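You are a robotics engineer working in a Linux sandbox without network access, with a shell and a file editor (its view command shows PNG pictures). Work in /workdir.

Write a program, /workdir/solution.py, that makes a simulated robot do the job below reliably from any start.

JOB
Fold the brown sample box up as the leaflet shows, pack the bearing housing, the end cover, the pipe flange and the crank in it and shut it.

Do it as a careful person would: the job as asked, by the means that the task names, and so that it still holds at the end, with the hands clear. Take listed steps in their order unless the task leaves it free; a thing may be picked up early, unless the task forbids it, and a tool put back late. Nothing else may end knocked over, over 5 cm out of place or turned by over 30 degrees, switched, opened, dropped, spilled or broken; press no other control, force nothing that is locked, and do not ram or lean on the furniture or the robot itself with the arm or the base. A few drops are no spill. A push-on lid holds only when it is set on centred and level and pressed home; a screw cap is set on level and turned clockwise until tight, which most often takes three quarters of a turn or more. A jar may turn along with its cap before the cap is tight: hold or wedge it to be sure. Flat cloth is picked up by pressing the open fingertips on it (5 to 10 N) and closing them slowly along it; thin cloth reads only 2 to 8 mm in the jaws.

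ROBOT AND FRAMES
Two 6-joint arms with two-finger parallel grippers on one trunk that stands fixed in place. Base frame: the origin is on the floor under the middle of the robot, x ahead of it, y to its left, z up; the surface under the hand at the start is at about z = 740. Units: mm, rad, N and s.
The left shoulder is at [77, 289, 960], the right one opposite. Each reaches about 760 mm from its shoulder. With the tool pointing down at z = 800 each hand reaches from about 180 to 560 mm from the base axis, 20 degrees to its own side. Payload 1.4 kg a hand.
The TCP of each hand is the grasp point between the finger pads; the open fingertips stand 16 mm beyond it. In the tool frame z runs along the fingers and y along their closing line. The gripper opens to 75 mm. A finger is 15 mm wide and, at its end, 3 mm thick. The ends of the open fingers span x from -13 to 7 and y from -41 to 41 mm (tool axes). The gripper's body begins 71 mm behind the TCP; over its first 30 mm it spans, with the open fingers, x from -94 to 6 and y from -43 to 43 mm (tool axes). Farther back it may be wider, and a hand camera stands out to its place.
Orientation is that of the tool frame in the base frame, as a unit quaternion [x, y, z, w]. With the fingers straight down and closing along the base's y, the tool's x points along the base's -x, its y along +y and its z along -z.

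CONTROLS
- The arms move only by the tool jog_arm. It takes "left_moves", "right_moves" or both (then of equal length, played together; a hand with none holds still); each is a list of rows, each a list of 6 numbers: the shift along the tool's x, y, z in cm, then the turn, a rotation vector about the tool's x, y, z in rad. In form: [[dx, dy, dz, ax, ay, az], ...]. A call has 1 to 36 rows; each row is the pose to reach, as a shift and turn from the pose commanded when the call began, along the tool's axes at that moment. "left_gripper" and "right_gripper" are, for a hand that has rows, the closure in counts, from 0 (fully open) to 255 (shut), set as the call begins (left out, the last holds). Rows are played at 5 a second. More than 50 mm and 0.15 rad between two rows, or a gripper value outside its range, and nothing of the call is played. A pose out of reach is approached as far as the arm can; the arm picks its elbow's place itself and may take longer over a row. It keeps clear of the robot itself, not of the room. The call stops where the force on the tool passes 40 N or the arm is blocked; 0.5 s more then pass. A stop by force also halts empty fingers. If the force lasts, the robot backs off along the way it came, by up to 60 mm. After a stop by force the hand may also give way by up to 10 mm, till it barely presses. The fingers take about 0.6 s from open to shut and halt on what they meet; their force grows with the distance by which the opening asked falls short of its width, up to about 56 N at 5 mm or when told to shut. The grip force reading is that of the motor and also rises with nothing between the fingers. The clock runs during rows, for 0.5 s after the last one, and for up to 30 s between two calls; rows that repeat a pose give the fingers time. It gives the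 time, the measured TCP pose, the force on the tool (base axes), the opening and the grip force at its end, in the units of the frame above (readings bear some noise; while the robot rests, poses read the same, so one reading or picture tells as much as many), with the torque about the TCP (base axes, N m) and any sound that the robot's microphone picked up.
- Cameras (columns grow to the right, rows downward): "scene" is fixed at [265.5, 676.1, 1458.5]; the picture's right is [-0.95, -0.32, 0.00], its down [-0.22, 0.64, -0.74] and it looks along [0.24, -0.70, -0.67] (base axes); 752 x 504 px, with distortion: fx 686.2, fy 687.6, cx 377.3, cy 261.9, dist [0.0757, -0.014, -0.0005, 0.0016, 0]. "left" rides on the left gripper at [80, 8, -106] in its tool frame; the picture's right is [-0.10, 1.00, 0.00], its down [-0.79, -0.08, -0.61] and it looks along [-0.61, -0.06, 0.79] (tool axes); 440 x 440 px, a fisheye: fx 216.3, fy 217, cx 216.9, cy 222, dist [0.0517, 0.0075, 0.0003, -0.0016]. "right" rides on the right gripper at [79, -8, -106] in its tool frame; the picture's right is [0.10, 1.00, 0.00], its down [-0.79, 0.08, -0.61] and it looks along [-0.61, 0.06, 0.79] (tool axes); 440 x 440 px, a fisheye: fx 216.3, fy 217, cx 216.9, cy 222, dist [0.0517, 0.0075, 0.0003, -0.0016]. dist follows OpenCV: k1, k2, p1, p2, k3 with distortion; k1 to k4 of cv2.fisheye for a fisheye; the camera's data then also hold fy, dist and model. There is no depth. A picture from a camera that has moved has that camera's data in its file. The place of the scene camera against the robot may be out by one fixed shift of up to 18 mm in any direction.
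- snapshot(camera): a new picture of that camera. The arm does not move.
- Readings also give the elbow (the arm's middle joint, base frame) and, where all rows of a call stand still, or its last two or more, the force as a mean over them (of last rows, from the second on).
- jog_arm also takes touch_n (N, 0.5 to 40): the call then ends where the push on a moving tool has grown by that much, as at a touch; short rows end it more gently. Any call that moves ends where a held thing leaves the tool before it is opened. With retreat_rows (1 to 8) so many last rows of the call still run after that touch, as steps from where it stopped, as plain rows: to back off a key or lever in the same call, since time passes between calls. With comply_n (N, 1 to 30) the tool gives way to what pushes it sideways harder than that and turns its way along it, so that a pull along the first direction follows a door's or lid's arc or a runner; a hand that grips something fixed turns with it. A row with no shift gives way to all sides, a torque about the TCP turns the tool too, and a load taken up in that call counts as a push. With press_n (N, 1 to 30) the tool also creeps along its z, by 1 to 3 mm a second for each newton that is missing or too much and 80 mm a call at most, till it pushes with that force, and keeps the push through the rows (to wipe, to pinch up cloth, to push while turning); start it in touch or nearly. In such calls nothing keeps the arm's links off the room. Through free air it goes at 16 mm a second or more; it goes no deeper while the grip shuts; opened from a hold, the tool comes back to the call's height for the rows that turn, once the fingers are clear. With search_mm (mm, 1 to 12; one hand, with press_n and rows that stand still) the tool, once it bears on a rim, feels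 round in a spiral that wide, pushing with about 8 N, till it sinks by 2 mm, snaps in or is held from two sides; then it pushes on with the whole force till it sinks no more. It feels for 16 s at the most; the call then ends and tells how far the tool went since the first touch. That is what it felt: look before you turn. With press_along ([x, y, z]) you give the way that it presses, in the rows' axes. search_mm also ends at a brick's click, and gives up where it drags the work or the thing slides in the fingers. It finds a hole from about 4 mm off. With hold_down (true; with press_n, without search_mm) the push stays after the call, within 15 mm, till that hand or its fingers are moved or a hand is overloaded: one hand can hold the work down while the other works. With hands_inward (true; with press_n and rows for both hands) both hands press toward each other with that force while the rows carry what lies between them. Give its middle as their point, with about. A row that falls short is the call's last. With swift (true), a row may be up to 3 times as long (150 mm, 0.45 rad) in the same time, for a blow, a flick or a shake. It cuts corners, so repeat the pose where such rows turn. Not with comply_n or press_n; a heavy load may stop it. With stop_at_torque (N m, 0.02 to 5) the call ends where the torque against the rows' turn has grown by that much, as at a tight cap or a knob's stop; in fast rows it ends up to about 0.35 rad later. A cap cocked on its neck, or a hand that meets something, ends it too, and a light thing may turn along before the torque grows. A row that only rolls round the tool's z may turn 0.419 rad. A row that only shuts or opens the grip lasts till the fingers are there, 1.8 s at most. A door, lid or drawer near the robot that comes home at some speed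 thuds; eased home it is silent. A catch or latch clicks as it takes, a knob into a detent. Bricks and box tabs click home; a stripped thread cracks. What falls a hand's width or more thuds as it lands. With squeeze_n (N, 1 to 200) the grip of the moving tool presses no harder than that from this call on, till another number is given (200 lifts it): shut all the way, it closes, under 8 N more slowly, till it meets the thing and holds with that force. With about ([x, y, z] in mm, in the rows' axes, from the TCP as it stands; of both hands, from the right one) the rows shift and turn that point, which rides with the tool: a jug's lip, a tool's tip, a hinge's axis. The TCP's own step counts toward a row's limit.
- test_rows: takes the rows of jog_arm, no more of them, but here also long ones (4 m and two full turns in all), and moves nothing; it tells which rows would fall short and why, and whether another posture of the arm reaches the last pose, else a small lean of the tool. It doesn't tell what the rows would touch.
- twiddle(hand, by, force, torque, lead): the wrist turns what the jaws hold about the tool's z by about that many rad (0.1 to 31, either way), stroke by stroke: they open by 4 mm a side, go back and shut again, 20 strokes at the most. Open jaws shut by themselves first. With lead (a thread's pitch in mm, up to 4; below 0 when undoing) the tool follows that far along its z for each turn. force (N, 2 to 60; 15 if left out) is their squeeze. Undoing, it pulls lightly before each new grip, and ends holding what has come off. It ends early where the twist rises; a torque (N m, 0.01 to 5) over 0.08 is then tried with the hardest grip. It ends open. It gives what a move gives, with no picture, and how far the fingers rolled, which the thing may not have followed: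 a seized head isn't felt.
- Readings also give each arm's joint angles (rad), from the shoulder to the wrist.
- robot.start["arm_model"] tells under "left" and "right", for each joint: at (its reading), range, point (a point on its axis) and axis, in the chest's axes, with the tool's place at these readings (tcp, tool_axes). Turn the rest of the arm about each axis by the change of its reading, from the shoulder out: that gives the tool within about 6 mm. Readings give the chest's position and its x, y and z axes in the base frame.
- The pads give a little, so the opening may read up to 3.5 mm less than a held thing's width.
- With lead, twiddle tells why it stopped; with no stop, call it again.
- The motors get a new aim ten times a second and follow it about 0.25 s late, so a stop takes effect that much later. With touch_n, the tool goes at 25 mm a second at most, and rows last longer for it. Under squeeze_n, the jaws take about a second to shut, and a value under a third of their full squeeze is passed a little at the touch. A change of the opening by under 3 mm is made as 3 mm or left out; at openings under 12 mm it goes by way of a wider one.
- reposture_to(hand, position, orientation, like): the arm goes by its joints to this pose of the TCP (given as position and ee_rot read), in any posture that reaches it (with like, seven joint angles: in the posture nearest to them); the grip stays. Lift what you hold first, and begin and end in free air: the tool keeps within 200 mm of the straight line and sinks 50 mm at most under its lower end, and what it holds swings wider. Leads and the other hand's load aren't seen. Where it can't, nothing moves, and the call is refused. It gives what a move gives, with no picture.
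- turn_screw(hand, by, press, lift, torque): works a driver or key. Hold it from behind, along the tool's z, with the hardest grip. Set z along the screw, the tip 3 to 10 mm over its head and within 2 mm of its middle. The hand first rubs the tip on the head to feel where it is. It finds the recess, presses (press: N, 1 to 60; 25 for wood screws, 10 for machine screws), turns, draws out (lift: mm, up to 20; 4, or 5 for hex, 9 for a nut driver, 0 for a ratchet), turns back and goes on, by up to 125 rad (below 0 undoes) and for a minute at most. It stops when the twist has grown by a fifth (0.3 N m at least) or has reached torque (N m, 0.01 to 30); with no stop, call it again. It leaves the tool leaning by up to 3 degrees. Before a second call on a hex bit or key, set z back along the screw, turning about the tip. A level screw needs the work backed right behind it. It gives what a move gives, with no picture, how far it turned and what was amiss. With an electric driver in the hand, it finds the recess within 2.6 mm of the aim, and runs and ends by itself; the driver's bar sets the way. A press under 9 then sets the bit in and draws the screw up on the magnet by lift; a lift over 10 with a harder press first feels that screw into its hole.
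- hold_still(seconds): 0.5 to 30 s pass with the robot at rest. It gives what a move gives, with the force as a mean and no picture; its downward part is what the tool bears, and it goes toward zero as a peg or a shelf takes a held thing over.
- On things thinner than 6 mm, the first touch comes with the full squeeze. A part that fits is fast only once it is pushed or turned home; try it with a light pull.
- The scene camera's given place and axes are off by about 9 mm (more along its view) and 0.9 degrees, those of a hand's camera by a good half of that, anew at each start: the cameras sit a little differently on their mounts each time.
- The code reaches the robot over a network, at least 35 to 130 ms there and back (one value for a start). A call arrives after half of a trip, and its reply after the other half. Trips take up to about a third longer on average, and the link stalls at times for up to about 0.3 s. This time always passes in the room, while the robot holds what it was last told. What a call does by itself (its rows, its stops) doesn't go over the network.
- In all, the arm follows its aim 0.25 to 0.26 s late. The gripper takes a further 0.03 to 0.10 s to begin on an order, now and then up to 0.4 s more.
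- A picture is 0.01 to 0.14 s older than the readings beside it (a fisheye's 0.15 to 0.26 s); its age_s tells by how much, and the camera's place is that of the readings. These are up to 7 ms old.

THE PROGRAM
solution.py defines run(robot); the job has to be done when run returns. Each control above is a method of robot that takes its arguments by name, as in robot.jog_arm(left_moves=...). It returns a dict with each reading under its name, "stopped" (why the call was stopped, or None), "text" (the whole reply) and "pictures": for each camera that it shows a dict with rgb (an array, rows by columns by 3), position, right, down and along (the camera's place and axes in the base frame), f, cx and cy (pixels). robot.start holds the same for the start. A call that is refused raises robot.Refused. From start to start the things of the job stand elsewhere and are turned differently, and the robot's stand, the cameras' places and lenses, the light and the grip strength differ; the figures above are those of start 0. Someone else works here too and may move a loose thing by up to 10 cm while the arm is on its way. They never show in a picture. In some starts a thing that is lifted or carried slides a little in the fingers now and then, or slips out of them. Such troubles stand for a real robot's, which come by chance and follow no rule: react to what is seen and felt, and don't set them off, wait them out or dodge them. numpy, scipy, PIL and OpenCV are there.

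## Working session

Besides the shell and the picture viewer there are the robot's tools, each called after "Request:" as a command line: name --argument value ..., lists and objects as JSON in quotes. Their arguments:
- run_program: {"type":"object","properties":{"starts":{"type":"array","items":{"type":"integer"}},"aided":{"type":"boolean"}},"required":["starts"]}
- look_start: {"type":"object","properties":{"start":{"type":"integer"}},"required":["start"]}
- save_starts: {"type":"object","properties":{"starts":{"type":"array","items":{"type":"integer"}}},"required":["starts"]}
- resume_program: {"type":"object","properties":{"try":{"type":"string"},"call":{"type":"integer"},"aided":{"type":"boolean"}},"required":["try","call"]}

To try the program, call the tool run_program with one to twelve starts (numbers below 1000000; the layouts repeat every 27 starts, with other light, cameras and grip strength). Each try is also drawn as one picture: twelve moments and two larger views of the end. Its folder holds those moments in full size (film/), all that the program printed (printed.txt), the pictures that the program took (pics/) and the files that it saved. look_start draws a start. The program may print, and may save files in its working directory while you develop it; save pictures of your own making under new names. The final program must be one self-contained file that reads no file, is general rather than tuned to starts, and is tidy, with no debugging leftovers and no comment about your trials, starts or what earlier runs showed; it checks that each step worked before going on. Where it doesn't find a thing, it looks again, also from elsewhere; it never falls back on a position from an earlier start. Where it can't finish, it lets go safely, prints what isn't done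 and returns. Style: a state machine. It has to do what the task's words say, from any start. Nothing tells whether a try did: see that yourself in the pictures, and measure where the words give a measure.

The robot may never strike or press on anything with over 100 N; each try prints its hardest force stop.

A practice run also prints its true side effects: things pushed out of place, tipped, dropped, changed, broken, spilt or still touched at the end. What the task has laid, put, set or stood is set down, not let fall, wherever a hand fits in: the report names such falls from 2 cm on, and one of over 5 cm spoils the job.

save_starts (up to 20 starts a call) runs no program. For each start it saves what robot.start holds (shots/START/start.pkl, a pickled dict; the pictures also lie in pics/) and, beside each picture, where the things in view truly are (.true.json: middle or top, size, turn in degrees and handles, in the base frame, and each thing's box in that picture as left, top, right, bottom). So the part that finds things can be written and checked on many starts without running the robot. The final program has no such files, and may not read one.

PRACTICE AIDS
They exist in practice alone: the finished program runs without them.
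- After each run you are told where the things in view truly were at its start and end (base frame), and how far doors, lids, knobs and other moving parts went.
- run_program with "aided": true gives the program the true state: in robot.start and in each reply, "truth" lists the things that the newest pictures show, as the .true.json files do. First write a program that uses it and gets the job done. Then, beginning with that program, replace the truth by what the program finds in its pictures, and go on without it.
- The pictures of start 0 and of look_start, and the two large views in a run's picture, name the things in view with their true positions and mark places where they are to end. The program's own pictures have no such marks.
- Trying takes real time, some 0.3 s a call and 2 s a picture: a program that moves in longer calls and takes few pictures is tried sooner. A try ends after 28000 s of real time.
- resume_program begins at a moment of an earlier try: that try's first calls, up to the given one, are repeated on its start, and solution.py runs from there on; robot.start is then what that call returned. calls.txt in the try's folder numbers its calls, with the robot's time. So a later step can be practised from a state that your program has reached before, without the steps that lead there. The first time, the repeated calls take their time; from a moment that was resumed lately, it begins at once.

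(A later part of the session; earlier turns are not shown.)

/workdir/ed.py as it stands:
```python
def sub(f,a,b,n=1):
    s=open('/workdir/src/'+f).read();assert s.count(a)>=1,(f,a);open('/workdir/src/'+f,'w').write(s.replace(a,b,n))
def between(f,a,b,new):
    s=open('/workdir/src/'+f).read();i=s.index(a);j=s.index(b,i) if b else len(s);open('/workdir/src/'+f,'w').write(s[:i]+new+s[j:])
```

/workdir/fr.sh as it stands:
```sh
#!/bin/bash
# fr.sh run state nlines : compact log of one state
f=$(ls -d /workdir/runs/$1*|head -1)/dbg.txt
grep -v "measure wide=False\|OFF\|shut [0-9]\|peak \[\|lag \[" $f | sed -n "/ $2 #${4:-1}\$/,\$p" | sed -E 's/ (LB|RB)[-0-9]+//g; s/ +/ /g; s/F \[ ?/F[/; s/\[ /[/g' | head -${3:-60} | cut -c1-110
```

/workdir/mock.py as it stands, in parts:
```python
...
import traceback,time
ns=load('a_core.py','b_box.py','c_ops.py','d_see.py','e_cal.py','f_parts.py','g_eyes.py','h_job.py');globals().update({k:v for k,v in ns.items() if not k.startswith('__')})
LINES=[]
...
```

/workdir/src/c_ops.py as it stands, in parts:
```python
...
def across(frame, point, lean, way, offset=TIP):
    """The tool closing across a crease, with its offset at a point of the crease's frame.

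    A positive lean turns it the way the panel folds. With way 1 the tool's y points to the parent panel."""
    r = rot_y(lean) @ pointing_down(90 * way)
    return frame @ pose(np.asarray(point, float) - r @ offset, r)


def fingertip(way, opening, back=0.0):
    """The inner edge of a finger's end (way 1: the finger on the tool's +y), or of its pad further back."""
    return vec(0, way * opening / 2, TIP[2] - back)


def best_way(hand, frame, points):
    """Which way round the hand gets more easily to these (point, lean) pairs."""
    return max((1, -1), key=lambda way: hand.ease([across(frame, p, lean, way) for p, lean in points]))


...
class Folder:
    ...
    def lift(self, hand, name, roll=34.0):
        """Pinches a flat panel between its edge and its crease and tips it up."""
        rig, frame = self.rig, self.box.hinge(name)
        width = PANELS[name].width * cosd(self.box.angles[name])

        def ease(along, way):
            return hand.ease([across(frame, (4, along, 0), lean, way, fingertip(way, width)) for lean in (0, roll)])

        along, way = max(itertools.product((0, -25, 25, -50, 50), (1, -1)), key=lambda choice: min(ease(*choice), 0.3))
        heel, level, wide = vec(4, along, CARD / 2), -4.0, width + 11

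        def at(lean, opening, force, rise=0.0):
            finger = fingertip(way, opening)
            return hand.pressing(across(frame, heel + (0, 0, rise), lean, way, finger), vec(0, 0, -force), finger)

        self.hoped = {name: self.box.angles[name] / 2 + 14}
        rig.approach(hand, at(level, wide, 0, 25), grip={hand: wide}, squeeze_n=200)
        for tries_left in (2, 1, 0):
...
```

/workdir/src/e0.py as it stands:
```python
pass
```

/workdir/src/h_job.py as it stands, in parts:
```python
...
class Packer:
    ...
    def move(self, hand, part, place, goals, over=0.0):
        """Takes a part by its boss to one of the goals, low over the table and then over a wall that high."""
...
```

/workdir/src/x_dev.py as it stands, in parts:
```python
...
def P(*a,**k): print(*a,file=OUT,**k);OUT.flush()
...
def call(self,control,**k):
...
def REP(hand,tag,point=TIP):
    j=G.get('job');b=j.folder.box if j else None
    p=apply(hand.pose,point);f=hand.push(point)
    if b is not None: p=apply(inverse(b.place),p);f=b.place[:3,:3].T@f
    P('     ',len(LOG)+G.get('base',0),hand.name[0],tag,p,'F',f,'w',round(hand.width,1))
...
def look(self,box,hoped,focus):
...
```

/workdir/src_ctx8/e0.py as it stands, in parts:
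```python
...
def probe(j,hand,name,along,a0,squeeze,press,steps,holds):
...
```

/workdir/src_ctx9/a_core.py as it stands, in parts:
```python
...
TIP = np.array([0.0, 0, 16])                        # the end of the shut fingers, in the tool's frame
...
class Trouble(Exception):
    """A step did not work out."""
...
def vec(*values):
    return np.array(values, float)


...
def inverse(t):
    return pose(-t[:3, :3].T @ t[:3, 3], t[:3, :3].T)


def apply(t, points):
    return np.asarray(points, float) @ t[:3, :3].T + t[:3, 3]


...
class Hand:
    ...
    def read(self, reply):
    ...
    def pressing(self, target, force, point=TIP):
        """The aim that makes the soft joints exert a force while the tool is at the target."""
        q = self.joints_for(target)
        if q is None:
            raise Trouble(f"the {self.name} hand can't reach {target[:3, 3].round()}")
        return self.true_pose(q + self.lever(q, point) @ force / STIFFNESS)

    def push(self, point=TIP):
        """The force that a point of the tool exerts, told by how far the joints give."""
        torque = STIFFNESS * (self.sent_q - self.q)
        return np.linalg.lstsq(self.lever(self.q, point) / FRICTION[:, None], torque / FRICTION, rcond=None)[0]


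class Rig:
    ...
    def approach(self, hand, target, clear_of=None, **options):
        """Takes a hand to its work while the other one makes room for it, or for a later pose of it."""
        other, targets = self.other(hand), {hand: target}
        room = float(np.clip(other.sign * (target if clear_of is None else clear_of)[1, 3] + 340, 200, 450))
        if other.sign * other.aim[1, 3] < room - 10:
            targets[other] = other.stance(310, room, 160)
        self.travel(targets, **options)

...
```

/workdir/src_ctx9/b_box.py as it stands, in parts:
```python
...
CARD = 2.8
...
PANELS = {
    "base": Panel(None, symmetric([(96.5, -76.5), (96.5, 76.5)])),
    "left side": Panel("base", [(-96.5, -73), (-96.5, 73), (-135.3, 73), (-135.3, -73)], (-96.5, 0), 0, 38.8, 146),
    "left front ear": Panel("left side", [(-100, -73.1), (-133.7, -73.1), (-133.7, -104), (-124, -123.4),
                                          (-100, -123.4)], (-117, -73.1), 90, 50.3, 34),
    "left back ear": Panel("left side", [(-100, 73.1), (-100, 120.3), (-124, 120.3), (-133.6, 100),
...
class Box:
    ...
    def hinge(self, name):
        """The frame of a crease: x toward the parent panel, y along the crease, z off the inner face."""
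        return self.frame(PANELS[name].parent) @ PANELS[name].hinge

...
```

```bash
cd /workdir; cat src/e1.py; cat t_tilt.py; python3 t_tilt.py 069 | head -70; cat tr.py
```

```text
def ang(j,name): return j.rig.fresh[name]['now'] if name in j.rig.fresh else np.nan
def probe(j,hand,name,along,a0,squeeze,press,steps,holds):
    rig,f=j.rig,j.folder;j.seen=False;box=j.look(200 if name=='flap' else 0)
    frame=box.hinge(name);width=PANELS[name].width;heel=vec(a0,along,CARD/2)
    way=best_way(hand,frame,[(heel,0),(heel,32)]);level,wide=-4.0,width+a0+7
    def at(lean,opening,force,rise=0.0):
        finger=fingertip(way,opening)
        return hand.pressing(across(frame,heel+(0,0,rise),lean,way,finger),vec(0,0,-force),finger)
    out=[]
    def rec(tag):
        t=inverse(frame)@hand.pose;y=t[:3,1]*np.sign(t[0,1]);h=apply(t,TIP)+y*hand.width/2
        out.append(f"{tag}:r{-np.degrees(np.arcsin(y[2])):.0f} th{ang(j,name):.1f} w{hand.width:.1f} f{rig.last[hand.name+'_finger_force']:.0f} a{h[0]:.0f}")
    rig.approach(hand,at(level,wide,0,25),grip={hand:wide},squeeze_n=200)
    rig.move({hand:[at(level,wide,0,4),at(level,wide,2),at(level,wide,14)]},step=10)
    rig.move({hand:at(level,wide-8,14)},grip={hand:10},rest=2,squeeze_n=8);rec('t')
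    heel[0]=hand.width-width-3
    rig.move({hand:at(level,hand.width,press)},step=12)
    if squeeze>0: rig.move({hand:hand.aim},squeeze_n=squeeze,rest=2)
    else: rig.move({hand:hand.aim},grip={hand:hand.width+squeeze},squeeze_n=200,rest=1)
    pinched=hand.width;rec('p')
    for lean in steps:
        rig.move({hand:at(lean,pinched,press-1)},step=45,turn_step=8.3);rec('')
    for k in range(holds):
        rig.call('hold_still',seconds=1);rec('h')
    P('  ',name,a0,squeeze,press,' | '.join(out))
    rig.move({hand:at(steps[-1]-4,pinched,5)},step=20,grip={hand:pinched+4},squeeze_n=200)
    rig.move({hand:[at(steps[-1]/2,wide,0,8),at(0,wide,0,40)]},grip={hand:wide})
    f.hoped={name:0}
def main(j):
    name='flap' if j.state=='flap' else 'right side'
    hand=j.rig.left if name=='flap' else j.rig.right
    along=0 if name=='flap' else -30*np.sign(j.folder.box.hinge(name)[0,1])
    for v in ((12,13,22,(0,4,8,12),2),(12,13,22,(12,),3),(12,8,22,(12,),3),(12,17,26,(12,),3),(12,-3,22,(12,),3),(18,13,22,(12,),3)):
        try: probe(j,hand,name,along,*v)
        except Trouble as e: P('T',e);j.attempt(j.recover)
from dev import *
import re
ns=load('a_core.py','b_box.py');globals().update({k:v for k,v in ns.items() if not k.startswith('__')})
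def tname(n): return n.replace('brown sample box','').replace('lid wing','wing').replace('lid flap','flap').strip() or 'box'
out=[]
for d in sorted(glob.glob(f'runs/{sys.argv[1]}*')):
    L=pickle.load(open(d+'/log.pkl','rb'));S=pickle.load(open(d+'/states.pkl','rb'));txt=open(d+'/dbg.txt').read()
    for m in re.finditer(r'> lift (\w+) ([a-z ]+)\n((?:.* touched.*\n)+) +(\d+) . pinched.*\n +(\d+) . rolled.* w ([\d.]+)',txt):
        hn,name,n=m[1],m[2],int(m[4]);s=S[min([k for k in S if k>n] or [max(S)])]
        def ang(c): return next((t['now'] for t in L[c-1]['r'].get('truth',[]) if tname(t['name'])==name),np.nan)
        if not ang(n)<2.5: continue
        h=Hand(hn,s['start']);h.__dict__.update(s['hands'][hn]);frame=Box(*s['box']).hinge(name)
        def tilt(c):
            h.q=L[c-1]['q'][hn];t=inverse(frame)@h.pose;y=t[:3,1]*np.sign(t[0,1])
            return -np.degrees(np.arcsin(y[2])),np.degrees(np.arcsin(t[2,0])),np.sign(t[0,1])
        a,b,c=tilt(n-2),tilt(n),tilt(n+1)
        ff=lambda c:L[c-1]['r'][hn+'_finger_force'];w=lambda c:L[c-1]['r'][hn+'_gripper_width']
        out.append((name,f"{d[14:]} {hn[0]} way{b[2]:+.0f} tilt {a[0]:.1f} {b[0]:.1f} {c[0]:.1f} lat {b[1]:.1f} ex {w(n)-PANELS[name].width:.1f} f {ff(n):.0f} {ff(n+1):.0f} {ff(n+2):.0f} ang {ang(n+1):.1f} {ang(n+2):.0f} w {w(n+2):.0f} {m[6]}"))
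for k,v in sorted(out,key=lambda o:o[0]): print(k[:7],v)
flap 28 l way-1 tilt -3.1 -3.0 1.8 lat -0.1 ex 2.7 f 16 15 0 ang 6.0 13 w 20 8.7
flap 29 l way-1 tilt -3.5 -3.4 1.1 lat 0.3 ex 1.1 f 10 8 15 ang 5.2 38 w 27 26.7
flap 31 l way-1 tilt -3.4 -3.3 1.6 lat 0.1 ex 2.1 f 8 14 15 ang 6.5 37 w 28 27.2
flap 33 l way-1 tilt -3.4 -3.2 1.2 lat -0.2 ex -1.1 f 15 14 0 ang 5.8 4 w 11 8.8
flap 37 l way-1 tilt -3.3 -3.3 1.1 lat 0.0 ex 1.0 f 11 10 0 ang 5.2 2 w 12 9.2
flap 37 l way-1 tilt -3.5 -3.5 0.8 lat -0.4 ex -1.9 f 14 14 14 ang 6.4 38 w 28 27.5
flap 38 l way-1 tilt -3.5 -3.5 1.4 lat 0.1 ex -0.2 f 9 8 0 ang 5.6 3 w 15 9.2
flap 40 l way-1 tilt -3.3 -3.3 0.8 lat -0.1 ex -0.7 f 16 15 17 ang 4.5 37 w 27 27.4
flap 42 l way-1 tilt -3.2 -2.9 1.2 lat -0.4 ex 0.3 f 11 10 15 ang 5.1 37 w 27 27.3
flap 43 l way-1 tilt -3.4 -3.2 1.0 lat 0.1 ex 1.9 f 9 8 0 ang 5.0 5 w 10 9.7
flap 51 l way-1 tilt -3.6 -3.3 1.2 lat 0.5 ex 0.0 f 10 10 0 ang 5.6 4 w 16 9.6
inner w 28 r way+1 tilt -3.1 -3.0 1.3 lat -0.0 ex 1.1 f 10 9 18 ang 4.5 30 w 33 33.3
inner w 29 r way+1 tilt -3.3 -3.2 0.9 lat 0.3 ex -0.2 f 14 13 15 ang 4.6 30 w 34 33.6
inner w 31 r way+1 tilt -3.4 -3.3 1.1 lat 0.1 ex -2.7 f 13 13 14 ang 4.7 30 w 34 33.7
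inner w 33 r way+1 tilt -3.2 -3.4 1.0 lat -0.1 ex -1.2 f 7 14 14 ang 5.0 31 w 34 33.6
inner w 37 r way+1 tilt -2.9 -2.9 1.3 lat -0.3 ex 0.5 f 14 14 15 ang 4.7 29 w 33 33.4
inner w 38 r way+1 tilt -3.3 -3.2 0.9 lat 0.0 ex 0.8 f 8 8 16 ang 4.3 29 w 34 33.5
inner w 40 r way+1 tilt -3.3 -3.3 1.1 lat 0.2 ex -1.4 f 11 11 16 ang 4.9 32 w 34 33.6
inner w 42 r way+1 tilt -2.8 -2.5 2.0 lat -0.2 ex -1.4 f 15 14 15 ang 5.7 31 w 34 33.6
inner w 43 r way+1 tilt -2.8 -2.7 1.5 lat -0.3 ex 0.3 f 8 8 14 ang 4.6 29 w 34 33.6
inner w 51 r way+1 tilt -3.1 -3.0 1.2 lat -0.1 ex 2.3 f 10 8 6 ang 4.0 29 w 34 33.6
left si 28 r way+1 tilt -3.4 -3.1 1.8 lat -0.2 ex -0.7 f 12 12 12 ang 5.7 38 w 36 35.6
left si 29 l way-1 tilt -3.0 -2.9 1.5 lat 0.0 ex 1.5 f 11 10 15 ang 4.9 36 w 35 35.0
left si 31 l way-1 tilt -3.2 -3.3 1.1 lat 0.2 ex 2.0 f 11 10 13 ang 4.7 36 w 35 35.0
left si 33 r way+1 tilt -3.1 -3.3 1.1 lat -0.5 ex 0.7 f 10 9 0 ang 4.7 5 w 9 8.6
left si 37 l way-1 tilt -3.2 -3.1 1.5 lat 0.0 ex 1.0 f 8 14 0 ang 5.0 8 w 24 9.7
left si 38 r way+1 tilt -3.6 -3.5 1.1 lat -0.1 ex -1.3 f 12 10 15 ang 4.8 36 w 35 35.4
left si 40 r way+1 tilt -3.0 -2.9 1.1 lat 0.1 ex -0.2 f 11 10 16 ang 4.1 36 w 35 35.4
left si 42 r way+1 tilt -3.1 -3.2 1.3 lat -0.2 ex 2.5 f 15 13 0 ang 5.0 11 w 19 9.4
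left si 43 l way-1 tilt -3.2 -3.1 1.0 lat 0.0 ex 0.7 f 8 7 16 ang 4.3 36 w 35 34.8
left si 51 l way-1 tilt -3.2 -2.9 2.1 lat 0.2 ex -2.6 f 10 9 0 ang 5.2 0 w 17 8.5
left si 51 l way-1 tilt -3.4 -3.3 1.2 lat 0.1 ex -1.8 f 10 9 0 ang 4.6 4 w 24 9.6
left wi 28 r way+1 tilt -3.3 -4.1 1.3 lat 0.2 ex -11.9 f 9 11 0 ang 6.1 0 w 10 9.8
left wi 28 r way+1 tilt -3.3 -3.5 1.2 lat 0.4 ex -7.7 f 10 0 0 ang 0.7 0 w 10 9.5
left wi 28 r way+1 tilt -3.6 -3.9 1.3 lat 0.7 ex -8.5 f 8 10 0 ang 6.4 1 w 9 9.0
left wi 28 r way+1 tilt -3.5 -3.8 1.2 lat 0.4 ex -7.7 f 8 0 0 ang 0.4 0 w 10 10.1
left wi 28 r way+1 tilt -3.1 -3.8 1.3 lat 0.6 ex -9.9 f 14 4 0 ang 0.3 0 w 10 10.1
left wi 28 r way+1 tilt -3.5 -4.0 1.1 lat 0.5 ex -9.6 f 11 8 0 ang 7.5 2 w 10 10.1
left wi 28 r way+1 tilt -3.4 -3.6 1.0 lat 0.5 ex -10.2 f 9 4 0 ang 0.3 0 w 10 9.5
left wi 28 r way+1 tilt -3.6 -3.8 1.2 lat 0.5 ex -8.0 f 9 1 0 ang 0.3 0 w 10 9.8
left wi 28 r way+1 tilt -3.1 -3.6 1.8 lat 0.3 ex -11.6 f 10 0 0 ang 0.8 1 w 9 9.2
left wi 28 r way+1 tilt -3.4 -4.3 1.6 lat 0.2 ex -9.9 f 8 0 0 ang 0.8 1 w 10 9.8
left wi 28 r way+1 tilt -3.4 -3.9 1.4 lat 0.3 ex -11.6 f 9 0 0 ang 0.4 0 w 10 9.5
left wi 28 r way+1 tilt -3.2 -4.1 1.7 lat 0.1 ex -9.1 f 8 0 0 ang 0.9 1 w 9 8.7
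left wi 29 r way+1 tilt -3.5 -3.7 1.1 lat -0.2 ex -0.5 f 9 8 14 ang 5.7 38 w 27 27.4
left wi 31 r way+1 tilt -3.6 -3.4 1.4 lat 0.4 ex 2.5 f 14 13 0 ang 6.2 6 w 18 9.2
left wi 33 r way+1 tilt -3.4 -3.7 1.3 lat 0.1 ex -0.3 f 15 13 0 ang 6.6 4 w 9 8.8
left wi 37 r way+1 tilt -3.7 -3.5 1.1 lat 0.1 ex 0.5 f 11 11 0 ang 5.8 4 w 14 9.0
left wi 42 r way+1 tilt -3.6 -3.4 1.4 lat 0.1 ex -1.1 f 10 8 16 ang 6.8 39 w 27 27.3
left wi 43 r way+1 tilt -3.8 -3.7 1.5 lat -0.3 ex 0.3 f 12 10 0 ang 7.0 8 w 14 9.1
left wi 51 r way+1 tilt -3.6 -3.3 1.4 lat -0.1 ex 1.7 f 14 13 0 ang 6.4 0 w 11 9.1
left wi 51 r way+1 tilt -3.6 -3.6 0.8 lat 0.2 ex -1.7 f 10 9 0 ang 4.8 0 w 10 9.6
left wi 51 r way+1 tilt -3.1 -3.6 1.1 lat -0.4 ex -0.1 f 14 14 0 ang 5.2 0 w 12 9.5
left wi 51 r way+1 tilt -3.2 -3.3 1.4 lat -0.1 ex 1.0 f 10 9 0 ang 5.2 0 w 13 9.0
left wi 51 r way+1 tilt -3.5 -3.3 1.6 lat -0.1 ex 1.2 f 8 7 0 ang 6.0 0 w 11 9.4
left wi 51 r way+1 tilt -3.6 -3.4 1.2 lat -0.2 ex 0.8 f 9 8 0 ang 5.4 0 w 9 9.0
left wi 51 r way+1 tilt -3.3 -3.1 1.2 lat -0.1 ex 0.8 f 15 13 0 ang 5.5 1 w 13 9.1
left wi 51 r way+1 tilt -3.5 -3.5 1.2 lat 0.1 ex -0.2 f 14 13 0 ang 6.0 4 w 12 8.6
right s 28 l way-1 tilt -2.9 -2.7 1.3 lat 0.2 ex 0.4 f 16 16 17 ang 5.2 37 w 35 34.7
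right s 29 r way+1 tilt -3.5 -3.6 1.0 lat -0.2 ex -0.6 f 14 13 15 ang 5.3 38 w 35 34.7
right s 31 r way+1 tilt -3.3 -3.2 1.4 lat -0.0 ex 0.3 f 9 9 15 ang 5.7 38 w 35 34.7
right s 33 l way-1 tilt -3.0 -3.1 0.9 lat 0.2 ex 1.4 f 14 14 15 ang 5.7 38 w 35 35.4
right s 37 r way+1 tilt -3.1 -3.3 1.3 lat -0.0 ex -2.7 f 10 10 15 ang 5.6 37 w 35 34.5
right s 38 l way-1 tilt -3.0 -3.0 1.2 lat -0.1 ex 1.2 f 8 7 15 ang 5.6 38 w 35 35.4
right s 40 l way-1 tilt -2.8 -2.6 0.8 lat -0.0 ex 1.8 f 12 12 16 ang 4.4 36 w 35 34.6
right s 42 l way-1 tilt -2.8 -2.8 0.9 lat 0.1 ex 0.7 f 11 10 15 ang 4.5 37 w 35 35.3
right s 43 r way+1 tilt -3.3 -3.0 1.2 lat -0.1 ex -1.6 f 13 13 16 ang 6.0 39 w 34 34.4
right s 51 r way+1 tilt -3.4 -3.3 1.4 lat -0.0 ex 1.9 f 10 10 0 ang 6.2 7 w 11 9.2
right w 28 l way-1 tilt -3.5 -3.3 1.3 lat -0.1 ex -2.9 f 11 11 15 ang 5.9 37 w 27 27.4
right w 29 l way-1 tilt -3.3 -3.2 1.6 lat 0.2 ex 2.5 f 10 9 0 ang 5.9 12 w 15 8.5
from dev import *
ns=load('a_core.py','b_box.py');globals().update({k:v for k,v in ns.items() if not k.startswith('__')})
np.set_printoptions(precision=1)
SHORT={'left side':'LS','right side':'RS','left front ear':'LF','right front ear':'RF','left back ear':'LB','right back ear':'RB','front wall':'F','wall top':'T','inner wall':'I','back wall':'B','lid':'L','left wing':'LW','right wing':'RW','flap':'FL'}
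def tname(n): return n.replace('brown sample box','').replace('lid wing','wing').replace('lid flap','flap').strip() or 'box'
d=glob.glob(f'runs/{sys.argv[1]}*')[0];a,b=int(sys.argv[2]),int(sys.argv[3]);hs=sys.argv[4:]
L=pickle.load(open(d+'/log.pkl','rb'));S=pickle.load(open(d+'/states.pkl','rb'));base=min(S)
ks=[k for k in S if k>=b and S[k]['box']] or [max(S)]
prev={}
for n in range(a,b+1):
    l=L[n-base-1];k=min([k for k in S if k>n+2] or [max(S)]);s=S[k];place=s['box'][0];out=f"{n} {l['name'][:4]} "
    for hn in hs:
        h=Hand(hn,s['start']);h.__dict__.update(s['hands'][hn]);h.q=l['q'][hn];h.sent_q=l['sent'][hn]
        t=inverse(place)@h.pose
        out+=f"{hn[0]} {apply(t,TIP)} aim {apply(inverse(place)@h.aim,TIP)} z{(100*t[:2,2]).round()} F{place[:3,:3].T@h.push()} w{l['r'].get(hn+'_gripper_width',0):.0f} "
    T={SHORT[tname(t['name'])]:t['now'] for t in l['r'].get('truth',[]) if tname(t['name']) in SHORT}
    out+=' '.join(f'{k}{v:.0f}' for k,v in T.items() if abs(v-prev.get(k,0))>0.9);prev.update(T);print(out,l['r'].get('heard',''))
```

```bash
cd /workdir; cp -r src src_ctx10; cat > /tmp/e.py <<'E'
from ed import *
sub('c_ops.py','''        along, way = max(itertools.product((0, -25, 25, -50, 50), (1, -1)), key=lambda choice: min(ease(*choice), 0.3))
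''','''        spots = (0, -25, 25, -50, 50) if "side" in name else (0,)
        along, way = max(itertools.product(spots, (1, -1)), key=lambda choice: min(ease(*choice), 0.2))
''')
E
cat ed.py; PYTHONPATH=/workdir python3 /tmp/e.py; grep -n "spots = " src/c_ops.py; cat mk.sh; grep -n "def feel" -A28 src/g_eyes.py; ls runs | tail -3
```

```text
def sub(f,a,b,n=1):
    s=open('/workdir/src/'+f).read();assert s.count(a)>=1,(f,a);open('/workdir/src/'+f,'w').write(s.replace(a,b,n))
def between(f,a,b,new):
    s=open('/workdir/src/'+f).read();i=s.index(a);j=s.index(b,i) if b else len(s);open('/workdir/src/'+f,'w').write(s[:i]+new+s[j:])
63:        spots = (0, -25, 25, -50, 50) if "side" in name else (0,)
#!/bin/bash
cd /workdir/src; cat "$@" > ../solution.py; python3 -m py_compile ../solution.py
74:    def feel(self, box):
75-        """Learns how far down the fingertips are, by touching the blank with them."""
76-        rig = self.rig
77-        spots = [box.point(x, y, CARD) for x in (-70, 0, 70) for y in range(-130, 261, 30)]
78-        for hand in rig.hands.values():
79-            spots.sort(key=lambda point: np.hypot(point[0] - 385, point[1] - 80 * hand.sign))
80-            targets = (touching(spot, pointing_down(160 * hand.sign)) for spot in spots)
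81-            target = next((t for t in targets if hand.ease([t, shifted(t, (0, 0, 40))]) > 0.1), None)
82-            if target is not None:
83-                rig.approach(hand, shifted(target, (0, 0, 20)))
84-                rig.move({hand: [target, hand.pressing(target, vec(0, 0, -7))]}, step=8, rest=2)
85-                P('   touch', apply(hand.pose, TIP) - apply(target, TIP), hand.push())
86-                self.touches.append((hand, hand.q.copy()))
87-                rig.move({hand: shifted(target, (0, 0, 30))})
88-        calibrate(self.sightings, self.touches)
89-        P('   after', [apply(h.true_pose(q), TIP) for h, q in self.touches])
90-
91-    def look(self, box, hoped, focus):
92-        """The box as it is now; hoped holds the angles that the last move should have left."""
93-        for attempt in range(3):
94-            x, y, _ = box.point(0, focus)
95-            x, y = np.clip(x, 310, 400) - 30 * attempt, np.clip(y, -130, 130)
96-            views = self.views({hand: hand.stance(x, hand.sign * y + 175 + 25 * attempt, 170, 172 - 20 * attempt)
97-                                for hand in self.rig.hands.values()})
98-            for wide in (False, True):
99-                seen, share = measure(box, hoped, views, wide)
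100-                if share > 0.55:
101-                    self.latest = views
102-                    return seen
069_start42
069_start43
069_start51
```

```bash
cd /workdir; cat > src/e1.py <<'E'
def ang(j,name): return j.rig.fresh[name]['now'] if name in j.rig.fresh else np.nan
def setup(j,hand,name):
    rig,f=j.rig,j.folder;box=f.box
    frame=box.hinge(name);width=PANELS[name].width;heel=vec(4,0,CARD/2)
    way=best_way(hand,frame,[(heel,0),(heel,32)]);wide=width+11
    def at(lean,opening,force,rise=0.0,share=1.0):
        finger=fingertip(way,opening)
        return hand.pressing(across(frame,heel+(0,0,rise),lean,way,finger),vec(0,0,-force),fingertip(way,opening*(2*share-1)))
    def rec(tag=''):
        t=inverse(frame)@hand.pose;y=t[:3,1]*np.sign(t[0,1]);h=apply(t,TIP)+y*hand.width/2;e=apply(t,TIP)-y*hand.width/2
        P(f"  {tag}:r{-np.degrees(np.arcsin(y[2])):.1f} th{ang(j,name):.1f} w{hand.width:.1f} f{rig.last[hand.name+'_finger_force']:.0f} heel {h[0]:.1f} {h[2]:.1f} edge {e[0]:.1f} {e[2]:.1f} F {frame[:3,:3].T@hand.push()}")
    return frame,width,heel,way,wide,at,rec
def main(j):
    j.seen=False;j.look(170);hand,name,rig=j.rig.right,'left wing',j.rig
    frame,width,heel,way,wide,at,rec=setup(j,hand,name)
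    rig.approach(hand,at(-14,wide,0,25),grip={hand:wide},squeeze_n=200)
    rig.move({hand:at(-14,wide,0,10)},step=10)
    for lean in (-14,-11,-8,-6,-4,-2,0,3,6):
        rig.move({hand:at(lean,wide,10,0,0.5)},step=10);rec(lean)
    rig.move({hand:at(-4,wide,0,10)},step=10)
    level=-4
    rig.move({hand:[at(level,wide,0,4),at(level,wide,2),at(level,wide,14)]},step=10);rec('down')
    rig.move({hand:at(level,wide-8,14)},grip={hand:10},rest=2,squeeze_n=8);rec('touch')
    heel[0]=apply(inverse(frame)@hand.pose,fingertip(way,hand.width))[0]
    rig.move({hand:at(level,hand.width,22)},step=12);rec('press')
    rig.move({hand:hand.aim},squeeze_n=13,rest=1);rec('pinch');pinched=hand.width
    for lean in (2,6,10,14,18,22,26,30):
        rig.move({hand:at(lean,pinched,22)},step=45,**(dict(squeeze_n=18) if lean==6 else {}));rec(lean)
    rig.move({hand:at(26,pinched,5)},step=20,grip={hand:pinched+4},squeeze_n=200)
    rig.move({hand:[at(15,wide,0,8),at(0,wide,0,40)]},grip={hand:wide});rec('end')
E
cat > ex.sh <<'E'
#!/bin/bash
# ex.sh probe.py 'python lines'
cd /workdir; echo "$2" > src/e0.py; ./mk.sh a_core.py b_box.py c_ops.py d_see.py e_cal.py f_parts.py g_eyes.py h_job.py x_dev.py $1 e0.py
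E
chmod +x ex.sh; ./ex.sh e1.py "MODE.update(resume=[('069_start51',602)],main=main)"; grep -n "^60[0-9] t=" runs/069_start51/dbg.txt; head -3 runs/069_start51/calls.txt
```

```text
271:602 t=1020 wings #9
1 0.8 s reposture_to
2 1.6 s reposture_to
3 3.0 s jog_arm
```

Request:
resume_program --try "069_start51" --call 602 --aided true

```text
start 51: the program ran to its end; ended at 1053 s after 30 calls; force stops 0; side effects: none; picture: runs/070_start51/film.png
truly, at the start (base frame, mm): brown sample box middle [413.0, 43.0, 741.0], turned -75.0 degrees; bearing housing middle [394.0, 227.0, 751.0], turned 140.0 degrees; brown sample box inside top [414.0, 43.0, 743.0], turned -75.0 degrees; end cover middle [267.0, 293.0, 751.0], turned -158.0 degrees; pipe flange middle [278.0, -162.0, 752.0], turned -170.0 degrees; crank middle [594.0, -78.0, 751.0], turned 15.0 degrees; brown sample box right front ear middle [350.0, -95.0, 741.0], turned to 0.0 degrees (shut 90.0, open 0.0); brown sample box wall top middle [298.0, 11.0, 741.0], turned to 0.0 degrees (shut 90.0, open 0.0); brown sample box front wall middle [320.0, 17.0, 741.0], turned to -0.0 degrees (shut 90.0, open 0.0); brown sample box inner wall middle [276.0, 5.0, 741.0], turned to 0.0 degrees (shut 90.0, open 0.0); brown sample box left side middle [382.0, 155.0, 741.0], turned to 0.0 degrees (shut 90.0, open 0.0); brown sample box left front ear middle [288.0, 129.0, 741.0], turned to 0.0 degrees (shut 90.0, open 0.0); brown sample box right side middle [444.0, -69.0, 741.0], turned to 0.0 degrees (shut 90.0, open 0.0); brown sample box left back ear middle [474.0, 180.0, 741.0], turned to 0.0 degrees (shut 90.0, open 0.0); brown sample box right back ear middle [536.0, -43.0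, 741.0], turned to 0.0 degrees (shut 90.0, open 0.0); brown sample box back wall middle [506.0, 68.0, 741.0], turned to -0.0 degrees (shut 90.0, open 0.0)
truly, at the end (base frame, mm): brown sample box middle [538.0, 0.0, 742.0], turned 84.0 degrees; bearing housing middle [382.0, 393.0, 751.0], turned -139.0 degrees; brown sample box inside top [537.0, 0.0, 743.0], turned 84.0 degrees; end cover middle [483.0, 394.0, 751.0], turned -83.0 degrees; pipe flange middle [387.0, -379.0, 752.0], turned -94.0 degrees; crank middle [481.0, -382.0, 751.0], turned 1.0 degrees; brown sample box left lid wing middle [338.0, -86.0, 742.0], turned to 2.0 degrees (shut 90.0, open 0.0); brown sample box lid middle [352.0, 19.0, 741.0], turned to 0.0 degrees (shut 90.0, open 0.0); brown sample box left back ear middle [452.0, -66.0, 760.0], turned to 75.0 degrees (shut 90.0, open 0.0); brown sample box lid flap middle [284.0, 26.0, 756.0], turned to 102.2 degrees (shut 90.0, open 0.0); brown sample box back wall middle [443.0, 10.0, 742.0], turned to -0.1 degrees (shut 90.0, open 0.0); brown sample box left side middle [528.0, -96.0, 761.0], turned to 91.6 degrees (shut 90.0, open 0.0); brown sample box right lid wing middle [360.0, 120.0, 753.0], turned to 53.4 degrees (shut 90.0, open 0.0); brown sample box right back ear middle [467.0, 83.0, 761.0], turned to 72.7 degrees (shut 90.0, open 0.0); brown sample box right side middle [548.0, 96.0, 761.0], turned to 90.1 degrees (shut 90.0, open 0.0); brown sample box inner wall middle [608.0, -7.0, 762.0], turned to 97.0 degrees (shut 90.0, open 0.0)
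truly, parts that move: brown sample box right front ear turns from 90 (shut) to 0 (open) degrees: 0 at the start, -78.9 to 145.7 on the way, 89.5 at the end; brown sample box wall top turns from 90 (shut) to 0 (open) degrees: 0 at the start, -0.7 to 98.3 on the way, 81.7 at the end; brown sample box front wall turns from 90 (shut) to 0 (open) degrees: -0 at the start, -0.6 to 91.2 on the way, 89.3 at the end; brown sample box inner wall turns from 90 (shut) to 0 (open) degrees: 0 at the start, 0 to 109.1 on the way, 97 at the end; brown sample box left side turns from 90 (shut) to 0 (open) degrees: 0 at the start, 0 to 160.1 on the way, 91.6 at the end; brown sample box left front ear turns from 90 (shut) to 0 (open) degrees: 0 at the start, -77.2 to 152.4 on the way, 89.5 at the end; brown sample box right side turns from 90 (shut) to 0 (open) degrees: 0 at the start, 0 to 160.8 on the way, 90.1 at the end; brown sample box left back ear turns from 90 (shut) to 0 (open) degrees: 0 at the start, -77.2 to 158.1 on the way, 75 at the end
```

```bash
cd /workdir; cat runs/070*/dbg.txt
```

```text
resume 069_start51 602 0.0
    measure wide=False share 0.76 0.7s
    seen (540,-6,83.6) LS92 RS90 LF90 RF90 LB91 RB70 F89 T80 I99 RW51 FL104
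    true (539,-4,83.9) LS92 RS90 LF90 RF90 LB75 RB73 F89 T82 I97 RW53 FL102
    OFF {'LB': 16} [2.2 0.4]
  -14:r-12.8 th1.1 w41.3 f0 heel -0.7 6.0 edge -41.0 -3.2 F [  2.2   0.2 -14. ]
  -11:r-10.6 th1.1 w41.4 f0 heel 1.3 4.2 edge -39.4 -3.4 F [  1.   -0.1 -12.5]
  -8:r-8.0 th1.1 w41.4 f0 heel 1.5 2.9 edge -39.5 -2.8 F [  0.4   0.2 -11.3]
  -6:r-5.8 th1.1 w41.5 f0 heel 2.0 1.3 edge -39.3 -2.8 F [  0.2   0.1 -10.2]
  -4:r-3.8 th1.1 w41.5 f0 heel 2.5 -0.2 edge -38.9 -3.0 F [-0.1 -0.1 -9.2]
  -2:r-2.2 th1.1 w41.6 f0 heel 2.1 -0.5 edge -39.5 -2.1 F [-0.2 -0.2 -9.5]
  0:r-0.8 th1.1 w41.6 f0 heel 2.7 0.2 edge -38.9 -0.3 F [-0.4 -0.1 -9.6]
  3:r2.4 th1.1 w41.6 f0 heel 2.4 -0.6 edge -39.2 1.2 F [-0.4 -0.2 -9.1]
  6:r5.1 th1.1 w41.5 f0 heel 3.1 0.4 edge -38.3 4.1 F [-0.5 -0.  -9.2]
  down:r-3.2 th1.1 w41.8 f1 heel 2.3 -1.3 edge -39.4 -3.7 F [ -1.1  -0.  -12.9]
  touch:r-3.3 th1.8 w34.1 f7 heel 1.2 -1.1 edge -32.9 -3.1 F [ -0.8  -0.  -13.4]
  press:r-3.5 th1.4 w34.1 f8 heel -0.4 -1.7 edge -34.4 -3.8 F [ -1.6   0.  -21. ]
  pinch:r-3.5 th1.4 w33.8 f14 heel -0.0 -1.7 edge -33.8 -3.7 F [ -1.6  -0.1 -20.8]
  2:r1.2 th6.7 w33.7 f13 heel 1.1 -1.7 edge -32.6 -1.0 F [ -2.   -0.1 -20.7]
  6:r5.1 th11.2 w33.5 f15 heel 1.0 -1.8 edge -32.3 1.2 F [ -2.   -0.1 -20.4]
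  10:r9.1 th16.0 w33.4 f15 heel 1.5 -1.5 edge -31.5 3.8 F [ -1.8  -0.2 -20.6]
  14:r12.3 th2.0 w17.0 f0 heel -0.6 -1.3 edge -17.2 2.3 F [ -2.   -0.4 -19.8]
  18:r15.2 th2.0 w9.1 f0 heel -0.8 -0.8 edge -9.6 1.6 F [ -2.2  -0.6 -19.4]
  22:r19.3 th2.0 w8.9 f0 heel -1.5 -1.3 edge -9.9 1.6 F [ -1.9  -0.5 -19. ]
  26:r23.5 th2.0 w8.8 f0 heel -1.2 -1.1 edge -9.2 2.5 F [ -1.7  -0.5 -19.1]
  30:r27.0 th2.0 w8.6 f0 heel -0.9 -1.0 edge -8.6 2.9 F [ -1.7  -0.4 -18.9]
  end:r0.4 th2.0 w42.4 f0 heel 0.7 38.9 edge -41.7 39.2 F [-0.1 -0.3  1.5]
END wings [1, 5, 2, 8, 7, 6, 4, 8, 0, 0, 0] calls 30 clock 1052.6 real 971
```

```bash
cd /workdir; python3 - <<'E'
s=open('src/e1.py').read();s=s[:s.index('def main')]
s+='''def once(j,hand,name,press,sq,leans,level=-4):
    rig=j.rig;frame,width,heel,way,wide,at,rec=setup(j,hand,name);P('---',name,press,sq)
    rig.approach(hand,at(level,wide,0,25),grip={hand:wide},squeeze_n=200)
    rig.move({hand:[at(level,wide,0,4),at(level,wide,2),at(level,wide,14)]},step=10)
    rig.move({hand:at(level,wide-8,14)},grip={hand:10},rest=2,squeeze_n=8);rec('touch')
    heel[0]=apply(inverse(frame)@hand.pose,fingertip(way,hand.width))[0]
    rig.move({hand:at(level,hand.width,press)},step=12)
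    rig.move({hand:hand.aim},squeeze_n=sq,rest=1);rec('pinch');pinched=hand.width
    for lean in leans:
        rig.move({hand:at(lean,pinched,press if lean<20 else press*0.8)},step=45);rec(lean)
        if hand.width<20: break
    ok=hand.width>20
    rig.move({hand:at(lean-4,pinched,5)},step=20,grip={hand:pinched+4},squeeze_n=200)
    rig.move({hand:[at(lean/2,wide,0,8),at(0,wide,0,40)]},grip={hand:wide});rec('end');return ok
def main(j):
    j.seen=False;j.look(170)
    for v in VAR:
        if once(j,j.rig.right,'left wing',*v): break
'''
open('src/e1.py','w').write(s)
E
./ex.sh e1.py "MODE.update(resume=[('069_start51',602)],main=main);L=(2,6,10,14,18,22,28,34);VAR=[(30,24,L),(30,30,L),(30,18,L)]"
```

```text
(no output)
```

Request:
resume_program --try "069_start51" --call 602 --aided true

```text
start 51: the program ran to its end; ended at 1042 s after 19 calls; force stops 0; side effects: none; picture: runs/071_start51/film.png
truly, at the start (base frame, mm): brown sample box middle [413.0, 43.0, 741.0], turned -75.0 degrees; bearing housing middle [394.0, 227.0, 751.0], turned 140.0 degrees; brown sample box inside top [414.0, 43.0, 743.0], turned -75.0 degrees; end cover middle [267.0, 293.0, 751.0], turned -158.0 degrees; pipe flange middle [278.0, -162.0, 752.0], turned -170.0 degrees; crank middle [594.0, -78.0, 751.0], turned 15.0 degrees; brown sample box right front ear middle [350.0, -95.0, 741.0], turned to 0.0 degrees (shut 90.0, open 0.0); brown sample box wall top middle [298.0, 11.0, 741.0], turned to 0.0 degrees (shut 90.0, open 0.0); brown sample box front wall middle [320.0, 17.0, 741.0], turned to -0.0 degrees (shut 90.0, open 0.0); brown sample box inner wall middle [276.0, 5.0, 741.0], turned to 0.0 degrees (shut 90.0, open 0.0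); brown sample box left side middle [382.0, 155.0, 741.0], turned to 0.0 degrees (shut 90.0, open 0.0); brown sample box left front ear middle [288.0, 129.0, 741.0], turned to 0.0 degrees (shut 90.0, open 0.0); brown sample box right side middle [444.0, -69.0, 741.0], turned to 0.0 degrees (shut 90.0, open 0.0); brown sample box left back ear middle [474.0, 180.0, 741.0], turned to 0.0 degrees (shut 90.0, open 0.0); brown sample box right back ear middle [536.0, -43.0, 741.0], turned to 0.0 degrees (shut 90.0, open 0.0); brown sample box back wall middle [506.0, 68.0, 741.0], turned to -0.0 degrees (shut 90.0, open 0.0)
truly, at the end (base frame, mm): brown sample box middle [538.0, 2.0, 742.0], turned 84.0 degrees; bearing housing middle [382.0, 393.0, 751.0], turned -139.0 degrees; brown sample box inside top [537.0, 2.0, 743.0], turned 84.0 degrees; end cover middle [483.0, 394.0, 751.0], turned -83.0 degrees; pipe flange middle [387.0, -379.0, 752.0], turned -94.0 degrees; crank middle [481.0, -382.0, 751.0], turned 1.0 degrees; brown sample box left lid wing middle [338.0, -84.0, 745.0], turned to 13.1 degrees (shut 90.0, open 0.0); brown sample box lid middle [352.0, 21.0, 741.0], turned to 0.1 degrees (shut 90.0, open 0.0); brown sample box left back ear middle [452.0, -64.0, 760.0], turned to 75.0 degrees (shut 90.0, open 0.0); brown sample box lid flap middle [284.0, 28.0, 756.0], turned to 102.2 degrees (shut 90.0, open 0.0); brown sample box back wall middle [442.0, 12.0, 742.0], turned to -0.1 degrees (shut 90.0, open 0.0); brown sample box left side middle [528.0, -93.0, 761.0], turned to 91.6 degrees (shut 90.0, open 0.0); brown sample box right lid wing middle [360.0, 122.0, 753.0], turned to 53.4 degrees (shut 90.0, open 0.0); brown sample box right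 back ear middle [467.0, 85.0, 761.0], turned to 72.7 degrees (shut 90.0, open 0.0); brown sample box right side middle [548.0, 98.0, 761.0], turned to 90.1 degrees (shut 90.0, open 0.0); brown sample box inner wall middle [608.0, -5.0, 762.0], turned to 97.0 degrees (shut 90.0, open 0.0)
truly, parts that move: brown sample box right front ear turns from 90 (shut) to 0 (open) degrees: 0 at the start, 0 to 0 on the way, 0 at the end; brown sample box wall top turns from 90 (shut) to 0 (open) degrees: 0 at the start, 0 to 81.8 on the way, 81.8 at the end; brown sample box front wall turns from 90 (shut) to 0 (open) degrees: -0 at the start, -0 to -0 on the way, -0 at the end; brown sample box inner wall turns from 90 (shut) to 0 (open) degrees: 0 at the start, 0 to 97 on the way, 97 at the end; brown sample box left side turns from 90 (shut) to 0 (open) degrees: 0 at the start, 0 to 91.6 on the way, 91.6 at the end; brown sample box left front ear turns from 90 (shut) to 0 (open) degrees: 0 at the start, 0 to 0 on the way, 0 at the end; brown sample box right side turns from 90 (shut) to 0 (open) degrees: 0 at the start, 0 to 90.2 on the way, 90.1 at the end; brown sample box left back ear turns from 90 (shut) to 0 (open) degrees: 0 at the start, 0 to 75 on the way, 75 at the end
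```

```bash
cd /workdir; tail -n +6 runs/071*/dbg.txt
```

```text
--- left wing 30 24
  touch:r-3.4 th2.4 w30.8 f8 heel -1.5 -0.5 edge -32.3 -2.3 F [ -0.7   0.2 -13.8]
  pinch:r-2.8 th1.9 w29.8 f24 heel -6.6 -4.0 edge -36.4 -5.4 F [ -2.1   0.  -28.1]
  2:r1.7 th6.8 w29.6 f22 heel -3.8 -2.8 edge -33.4 -1.9 F [ -2.1   0.  -28.6]
  6:r5.5 th10.9 w29.4 f22 heel -3.2 -2.5 edge -32.5 0.4 F [ -2.   -0.1 -28.6]
  10:r9.3 th14.9 w29.2 f21 heel -2.0 -2.5 edge -30.8 2.3 F [ -1.9  -0.2 -28.3]
  14:r13.6 th18.9 w27.8 f19 heel -3.3 -1.8 edge -30.3 4.7 F [ -1.7  -0.2 -28.4]
  18:r17.1 th21.8 w27.7 f24 heel -2.7 -2.4 edge -29.2 5.8 F [ -1.6  -0.2 -28. ]
  22:r21.0 th25.6 w27.6 f24 heel -3.1 -1.5 edge -28.9 8.4 F [ -1.2  -0.2 -22.1]
  28:r26.8 th31.5 w27.5 f23 heel -2.5 -1.1 edge -27.0 11.3 F [ -1.   -0.2 -22.2]
  34:r32.7 th37.6 w27.4 f23 heel -1.5 -1.5 edge -24.6 13.3 F [ -0.8  -0.4 -22.2]
  end:r0.3 th13.1 w42.0 f0 heel -1.1 39.2 edge -43.1 39.5 F [ 0.  -0.2  1.2]
END wings [1, 5, 2, 8, 7, 6, 4, 8, 0, 0, 0] calls 19 clock 1042.2 real 33
```

```bash
cd /workdir; cat > /tmp/e.py <<'E'
from ed import *
between('c_ops.py','''        heel[0] = apply(inverse(frame) @ hand.pose, fingertip(way, hand.width))[0]''','''        rig.call("hold_still", seconds=3)
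        REP(hand, 'rolled')''','''        heel[0], _, height = apply(inverse(frame) @ hand.pose, fingertip(way, hand.width))
        if height < -9:
            raise Trouble(f"there is no table under the {name}")
        rig.move({hand: at(level, hand.width, 30)}, step=12)
        rig.move({hand: hand.aim}, squeeze_n=24, rest=1)
        pinched = hand.width
        REP(hand, 'pinched')
        rig.move({hand: [at(18, pinched, 30), at(24, pinched, 24), at(roll, pinched, 20)]}, step=45, turn_step=4.5)
''')
E
PYTHONPATH=/workdir python3 /tmp/e.py; grep -h "touched" runs/069*/dbg.txt | sed -E 's/.*touched \[ *([-0-9.]+) +([-0-9.]+) +([-0-9.]+) *\].*/\3/' | sort -n | awk '{printf "%s ",$1}' | cut -c1-200; echo; for s in 51 31 43 29; do ./fr.sh 069_start$s back 8; done
```

```text
-19. -18.9 -18.5 -18.3 -17.7 -16.3 -1.9 -1.9 -1.9 -1.8 -1.8 -1.7 -1.7 -1.6 -1.5 -1.5 -1.5 -1.5 -1.5 -1.4 -1.4 -1.4 -1.3 -1.3 -1.3 -1.3 -1.2 -1.2 -1.1 -1.1 -1.1 -1.1 -1.1 -1.1 -1. -1. -1. -1. -0.9 -0.9

768 t=1263 back #1
 > raise_lid left right wing
 774 l gripped [94. 224.8 13.2] F[0.4 0.1 -0.6] w 2.8
 776 l pulled [104.2 76.6 128.4] F[-0.4 -2.5 2.8] w 2.8
 777 l lowered [100. 168.6 97.8] F[-0.5 2.1 2.6] w 2.8
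780 t=1294 back #2
 seen (540,-15,83.9) LS90 RS88 LF90 RF90 F89 T80 I99 B17 L22 LW56 RW51 FL104
 true (538,-14,84.5) LS88 RS88 LF90 RF90 F89 T82 I97 B9 L31 LW57 RW53 FL99
610 t=1056 back #1
 > raise_lid left right wing
 616 l gripped [95.6 224.6 13.6] F[-0.2 0.1 -1.5] w 2.7
 618 l pulled [103.1 79.4 127. ] F[-0.4 -3. 3.1] w 2.7
 619 l lowered [99.7 165.4 96.2] F[-0.2 2.6 3.8] w 3.1
622 t=1087 back #2
 seen (544,-12,83.4) LS90 RS88 LF90 RF90 F89 T80 I99 B13 L23 LW54 RW51 FL105
 true (540,-14,83.6) LS88 RS92 LF90 RF90 F89 T82 I97 B6 L33 LW54 RW53 FL101
590 t=987 back #1
 > raise_lid left right wing
 596 l gripped [95.9 225.5 12.6] F[-0. 0.1 -0.8] w 2.7
 598 l pulled [101.4 75.2 135.6] F[0.5 -2.2 0.5] w 3.4
 599 l lowered [100.2 166.6 100.5] F[-1.1 1.7 1. ] w 2.9
602 t=1017 back #2
 seen (546,-11,82.8) LS90 RS93 LF90 RF90 F89 T80 I99 B31 L7 LW56 RW49 FL104
 true (543,-12,82.6) LS91 RS88 LF90 RF90 F89 T79 I100 B29 L11 LW57 RW52 FL100
538 t=894 back #1
 > raise_lid left right wing
 544 l gripped [97.2 227. 13.7] F[-0.6 0. -1.3] w 2.7
 546 l pulled [100.1 72.7 136.3] F[0.4 -1.9 0.4] w 3.5
 547 l lowered [96.8 173.8 102.4] F[-0.8 0.6 0.1] w 2.8
550 t=924 back #2
 seen (540,-19,85.5) LS90 RS91 LF90 RF90 F89 T80 I99 B35 LW53 RW51 FL104
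 true (538,-19,85.5) LS89 RS92 LF90 RF90 F89 T80 I99 B36 LW54 RW53 FL102
```

```bash
cd /workdir; for d in runs/069* runs/068* runs/067*; do grep -B3 -A7 "> raise_lid" $d/dbg.txt | grep "true\|seen\|pulled" | head -4 | sed -E 's/.*(true|seen).*(LS[0-9]+ RS[0-9]+).* (LB[-0-9]+ RB[-0-9]+) F[0-9]+ T[0-9]+ I[0-9]+/\1 \2 \3/; s/ +/ /g' | tr '\n' '|' | sed -E 's/ (LW|RW|FL)[0-9]+//g'; echo " ${d:5}"; done | grep pulled; python3 tr.py 069_start51 770 779 left
```

```text
seen LS91 RS90 LB82 RB92|true LS91 RS92 LB82 RB93| 546 l pulled [100.1 72.7 136.3] F [ 0.4 -1.9 0.4] w 3.5|seen LS90 RS91 LB82 RB92 B35| 069_start29
seen LS91 RS90 LB68 RB86|true LS92 RS92 LB69 RB86| 618 l pulled [103.1 79.4 127. ] F [-0.4 -3. 3.1] w 2.7|seen LS90 RS88 LB68 RB86 B13 L23| 069_start31
seen LS91 RS93 LB85 RB78|true LS91 RS92 LB86 RB80| 699 l pulled [101. 72.3 137.7] F [ 0.4 -2.4 -0.4] w 3.8|seen LS91 RS91 LB85 RB78 B34| 069_start33
seen LS91 RS89 LB90 RB88|true LS90 RS90 LB89 RB89| 676 l pulled [ 99.9 69.6 141.5] F [ 0.5 -1.5 -1.2] w 3.5|seen LS90 RS90 LB90 RB88 B36 L-2| 069_start37
seen LS93 RS91 LB85 RB85|true LS91 RS90 LB85 RB84| 577 l pulled [100.1 69.6 136.1] F [ 0.1 -2.6 0. ] w 3.8|seen LS91 RS91 LB85 RB85 B35| 069_start42
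seen LS91 RS95 LB87 RB76|true LS91 RS92 LB88 RB74| 598 l pulled [101.4 75.2 135.6] F [ 0.5 -2.2 0.5] w 3.4|seen LS90 RS93 LB87 RB76 B31 L7| 069_start43
true LS92 RS90 LB75 RB73| 776 l pulled [104.2 76.6 128.4] F [-0.4 -2.5 2.8] w 2.8|seen LS90 RS88 LB91 RB70 B17 L22|true LS88 RS88 LB80 RB79 B9 L31| 069_start51
seen LS92 RS91 LB84 RB79|true LS91 RS90 LB86 RB80| 583 l pulled [ 98. 76.9 138.1] F [ 1. -2.1 -0.2] w 3.6|seen LS91 RS90 LB84 RB79 B34| 068_start28
770 jog_ l [266.2 253.5 159.1] aim [267.3 252.3 160. ] z[-0.  1.] F[ 0.1 -0.3  0.6] w0 LS92 LF90 I97 F89 T82 LB75 RS90 RB73 
771 jog_ l [114.  222.5  46.9] aim [112.3 225.   44. ] z[-37.  -1.] F[-1.3  0.2 -2.2] w30 RW53 FL99 
772 jog_ l [ 99.3 223.9  13.3] aim [ 99.2 225.   11.5] z[-38.  -1.] F[-0.4  0.2 -1. ] w30  
773 jog_ l [ 95.1 224.7  13.2] aim [ 96.2 225.   11.5] z[-39.  -0.] F[ 0.1  0.1 -1.2] w2 RW67 
774 jog_ l [ 94.  224.8  13.2] aim [ 96.2 225.   11.5] z[-39.  -0.] F[ 0.4  0.1 -0.6] w3  
775 jog_ l [103.   77.  128.5] aim [ 97.5  56.9 139.1] z[11. -5.] F[-0.1 -2.6  2.7] w3 RW65 LS88 LB78 L67 RB77 
776 hold l [104.2  76.6 128.4] aim [ 97.5  56.9 139.1] z[12. -5.] F[-0.4 -2.5  2.8] w3 LB79 L64 RB79 
777 jog_ l [100.  168.6  97.8] aim [ 96.  180.7 100.5] z[-22. -19.] F[-0.5  2.1  2.6] w3 RW67 L33 B14 
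778 jog_ l [100.6 182.5  99. ] aim [ 99.9 184.7 100.5] z[-25. -16.] F[0.1 0.3 0.7] w36 RW53 L31 B9 
779 jog_ l [109.8 187.  141.9] aim [109.9 184.8 145.5] z[-24. -15.] F[0.6 0.2 1.9] w36 RS88 
```

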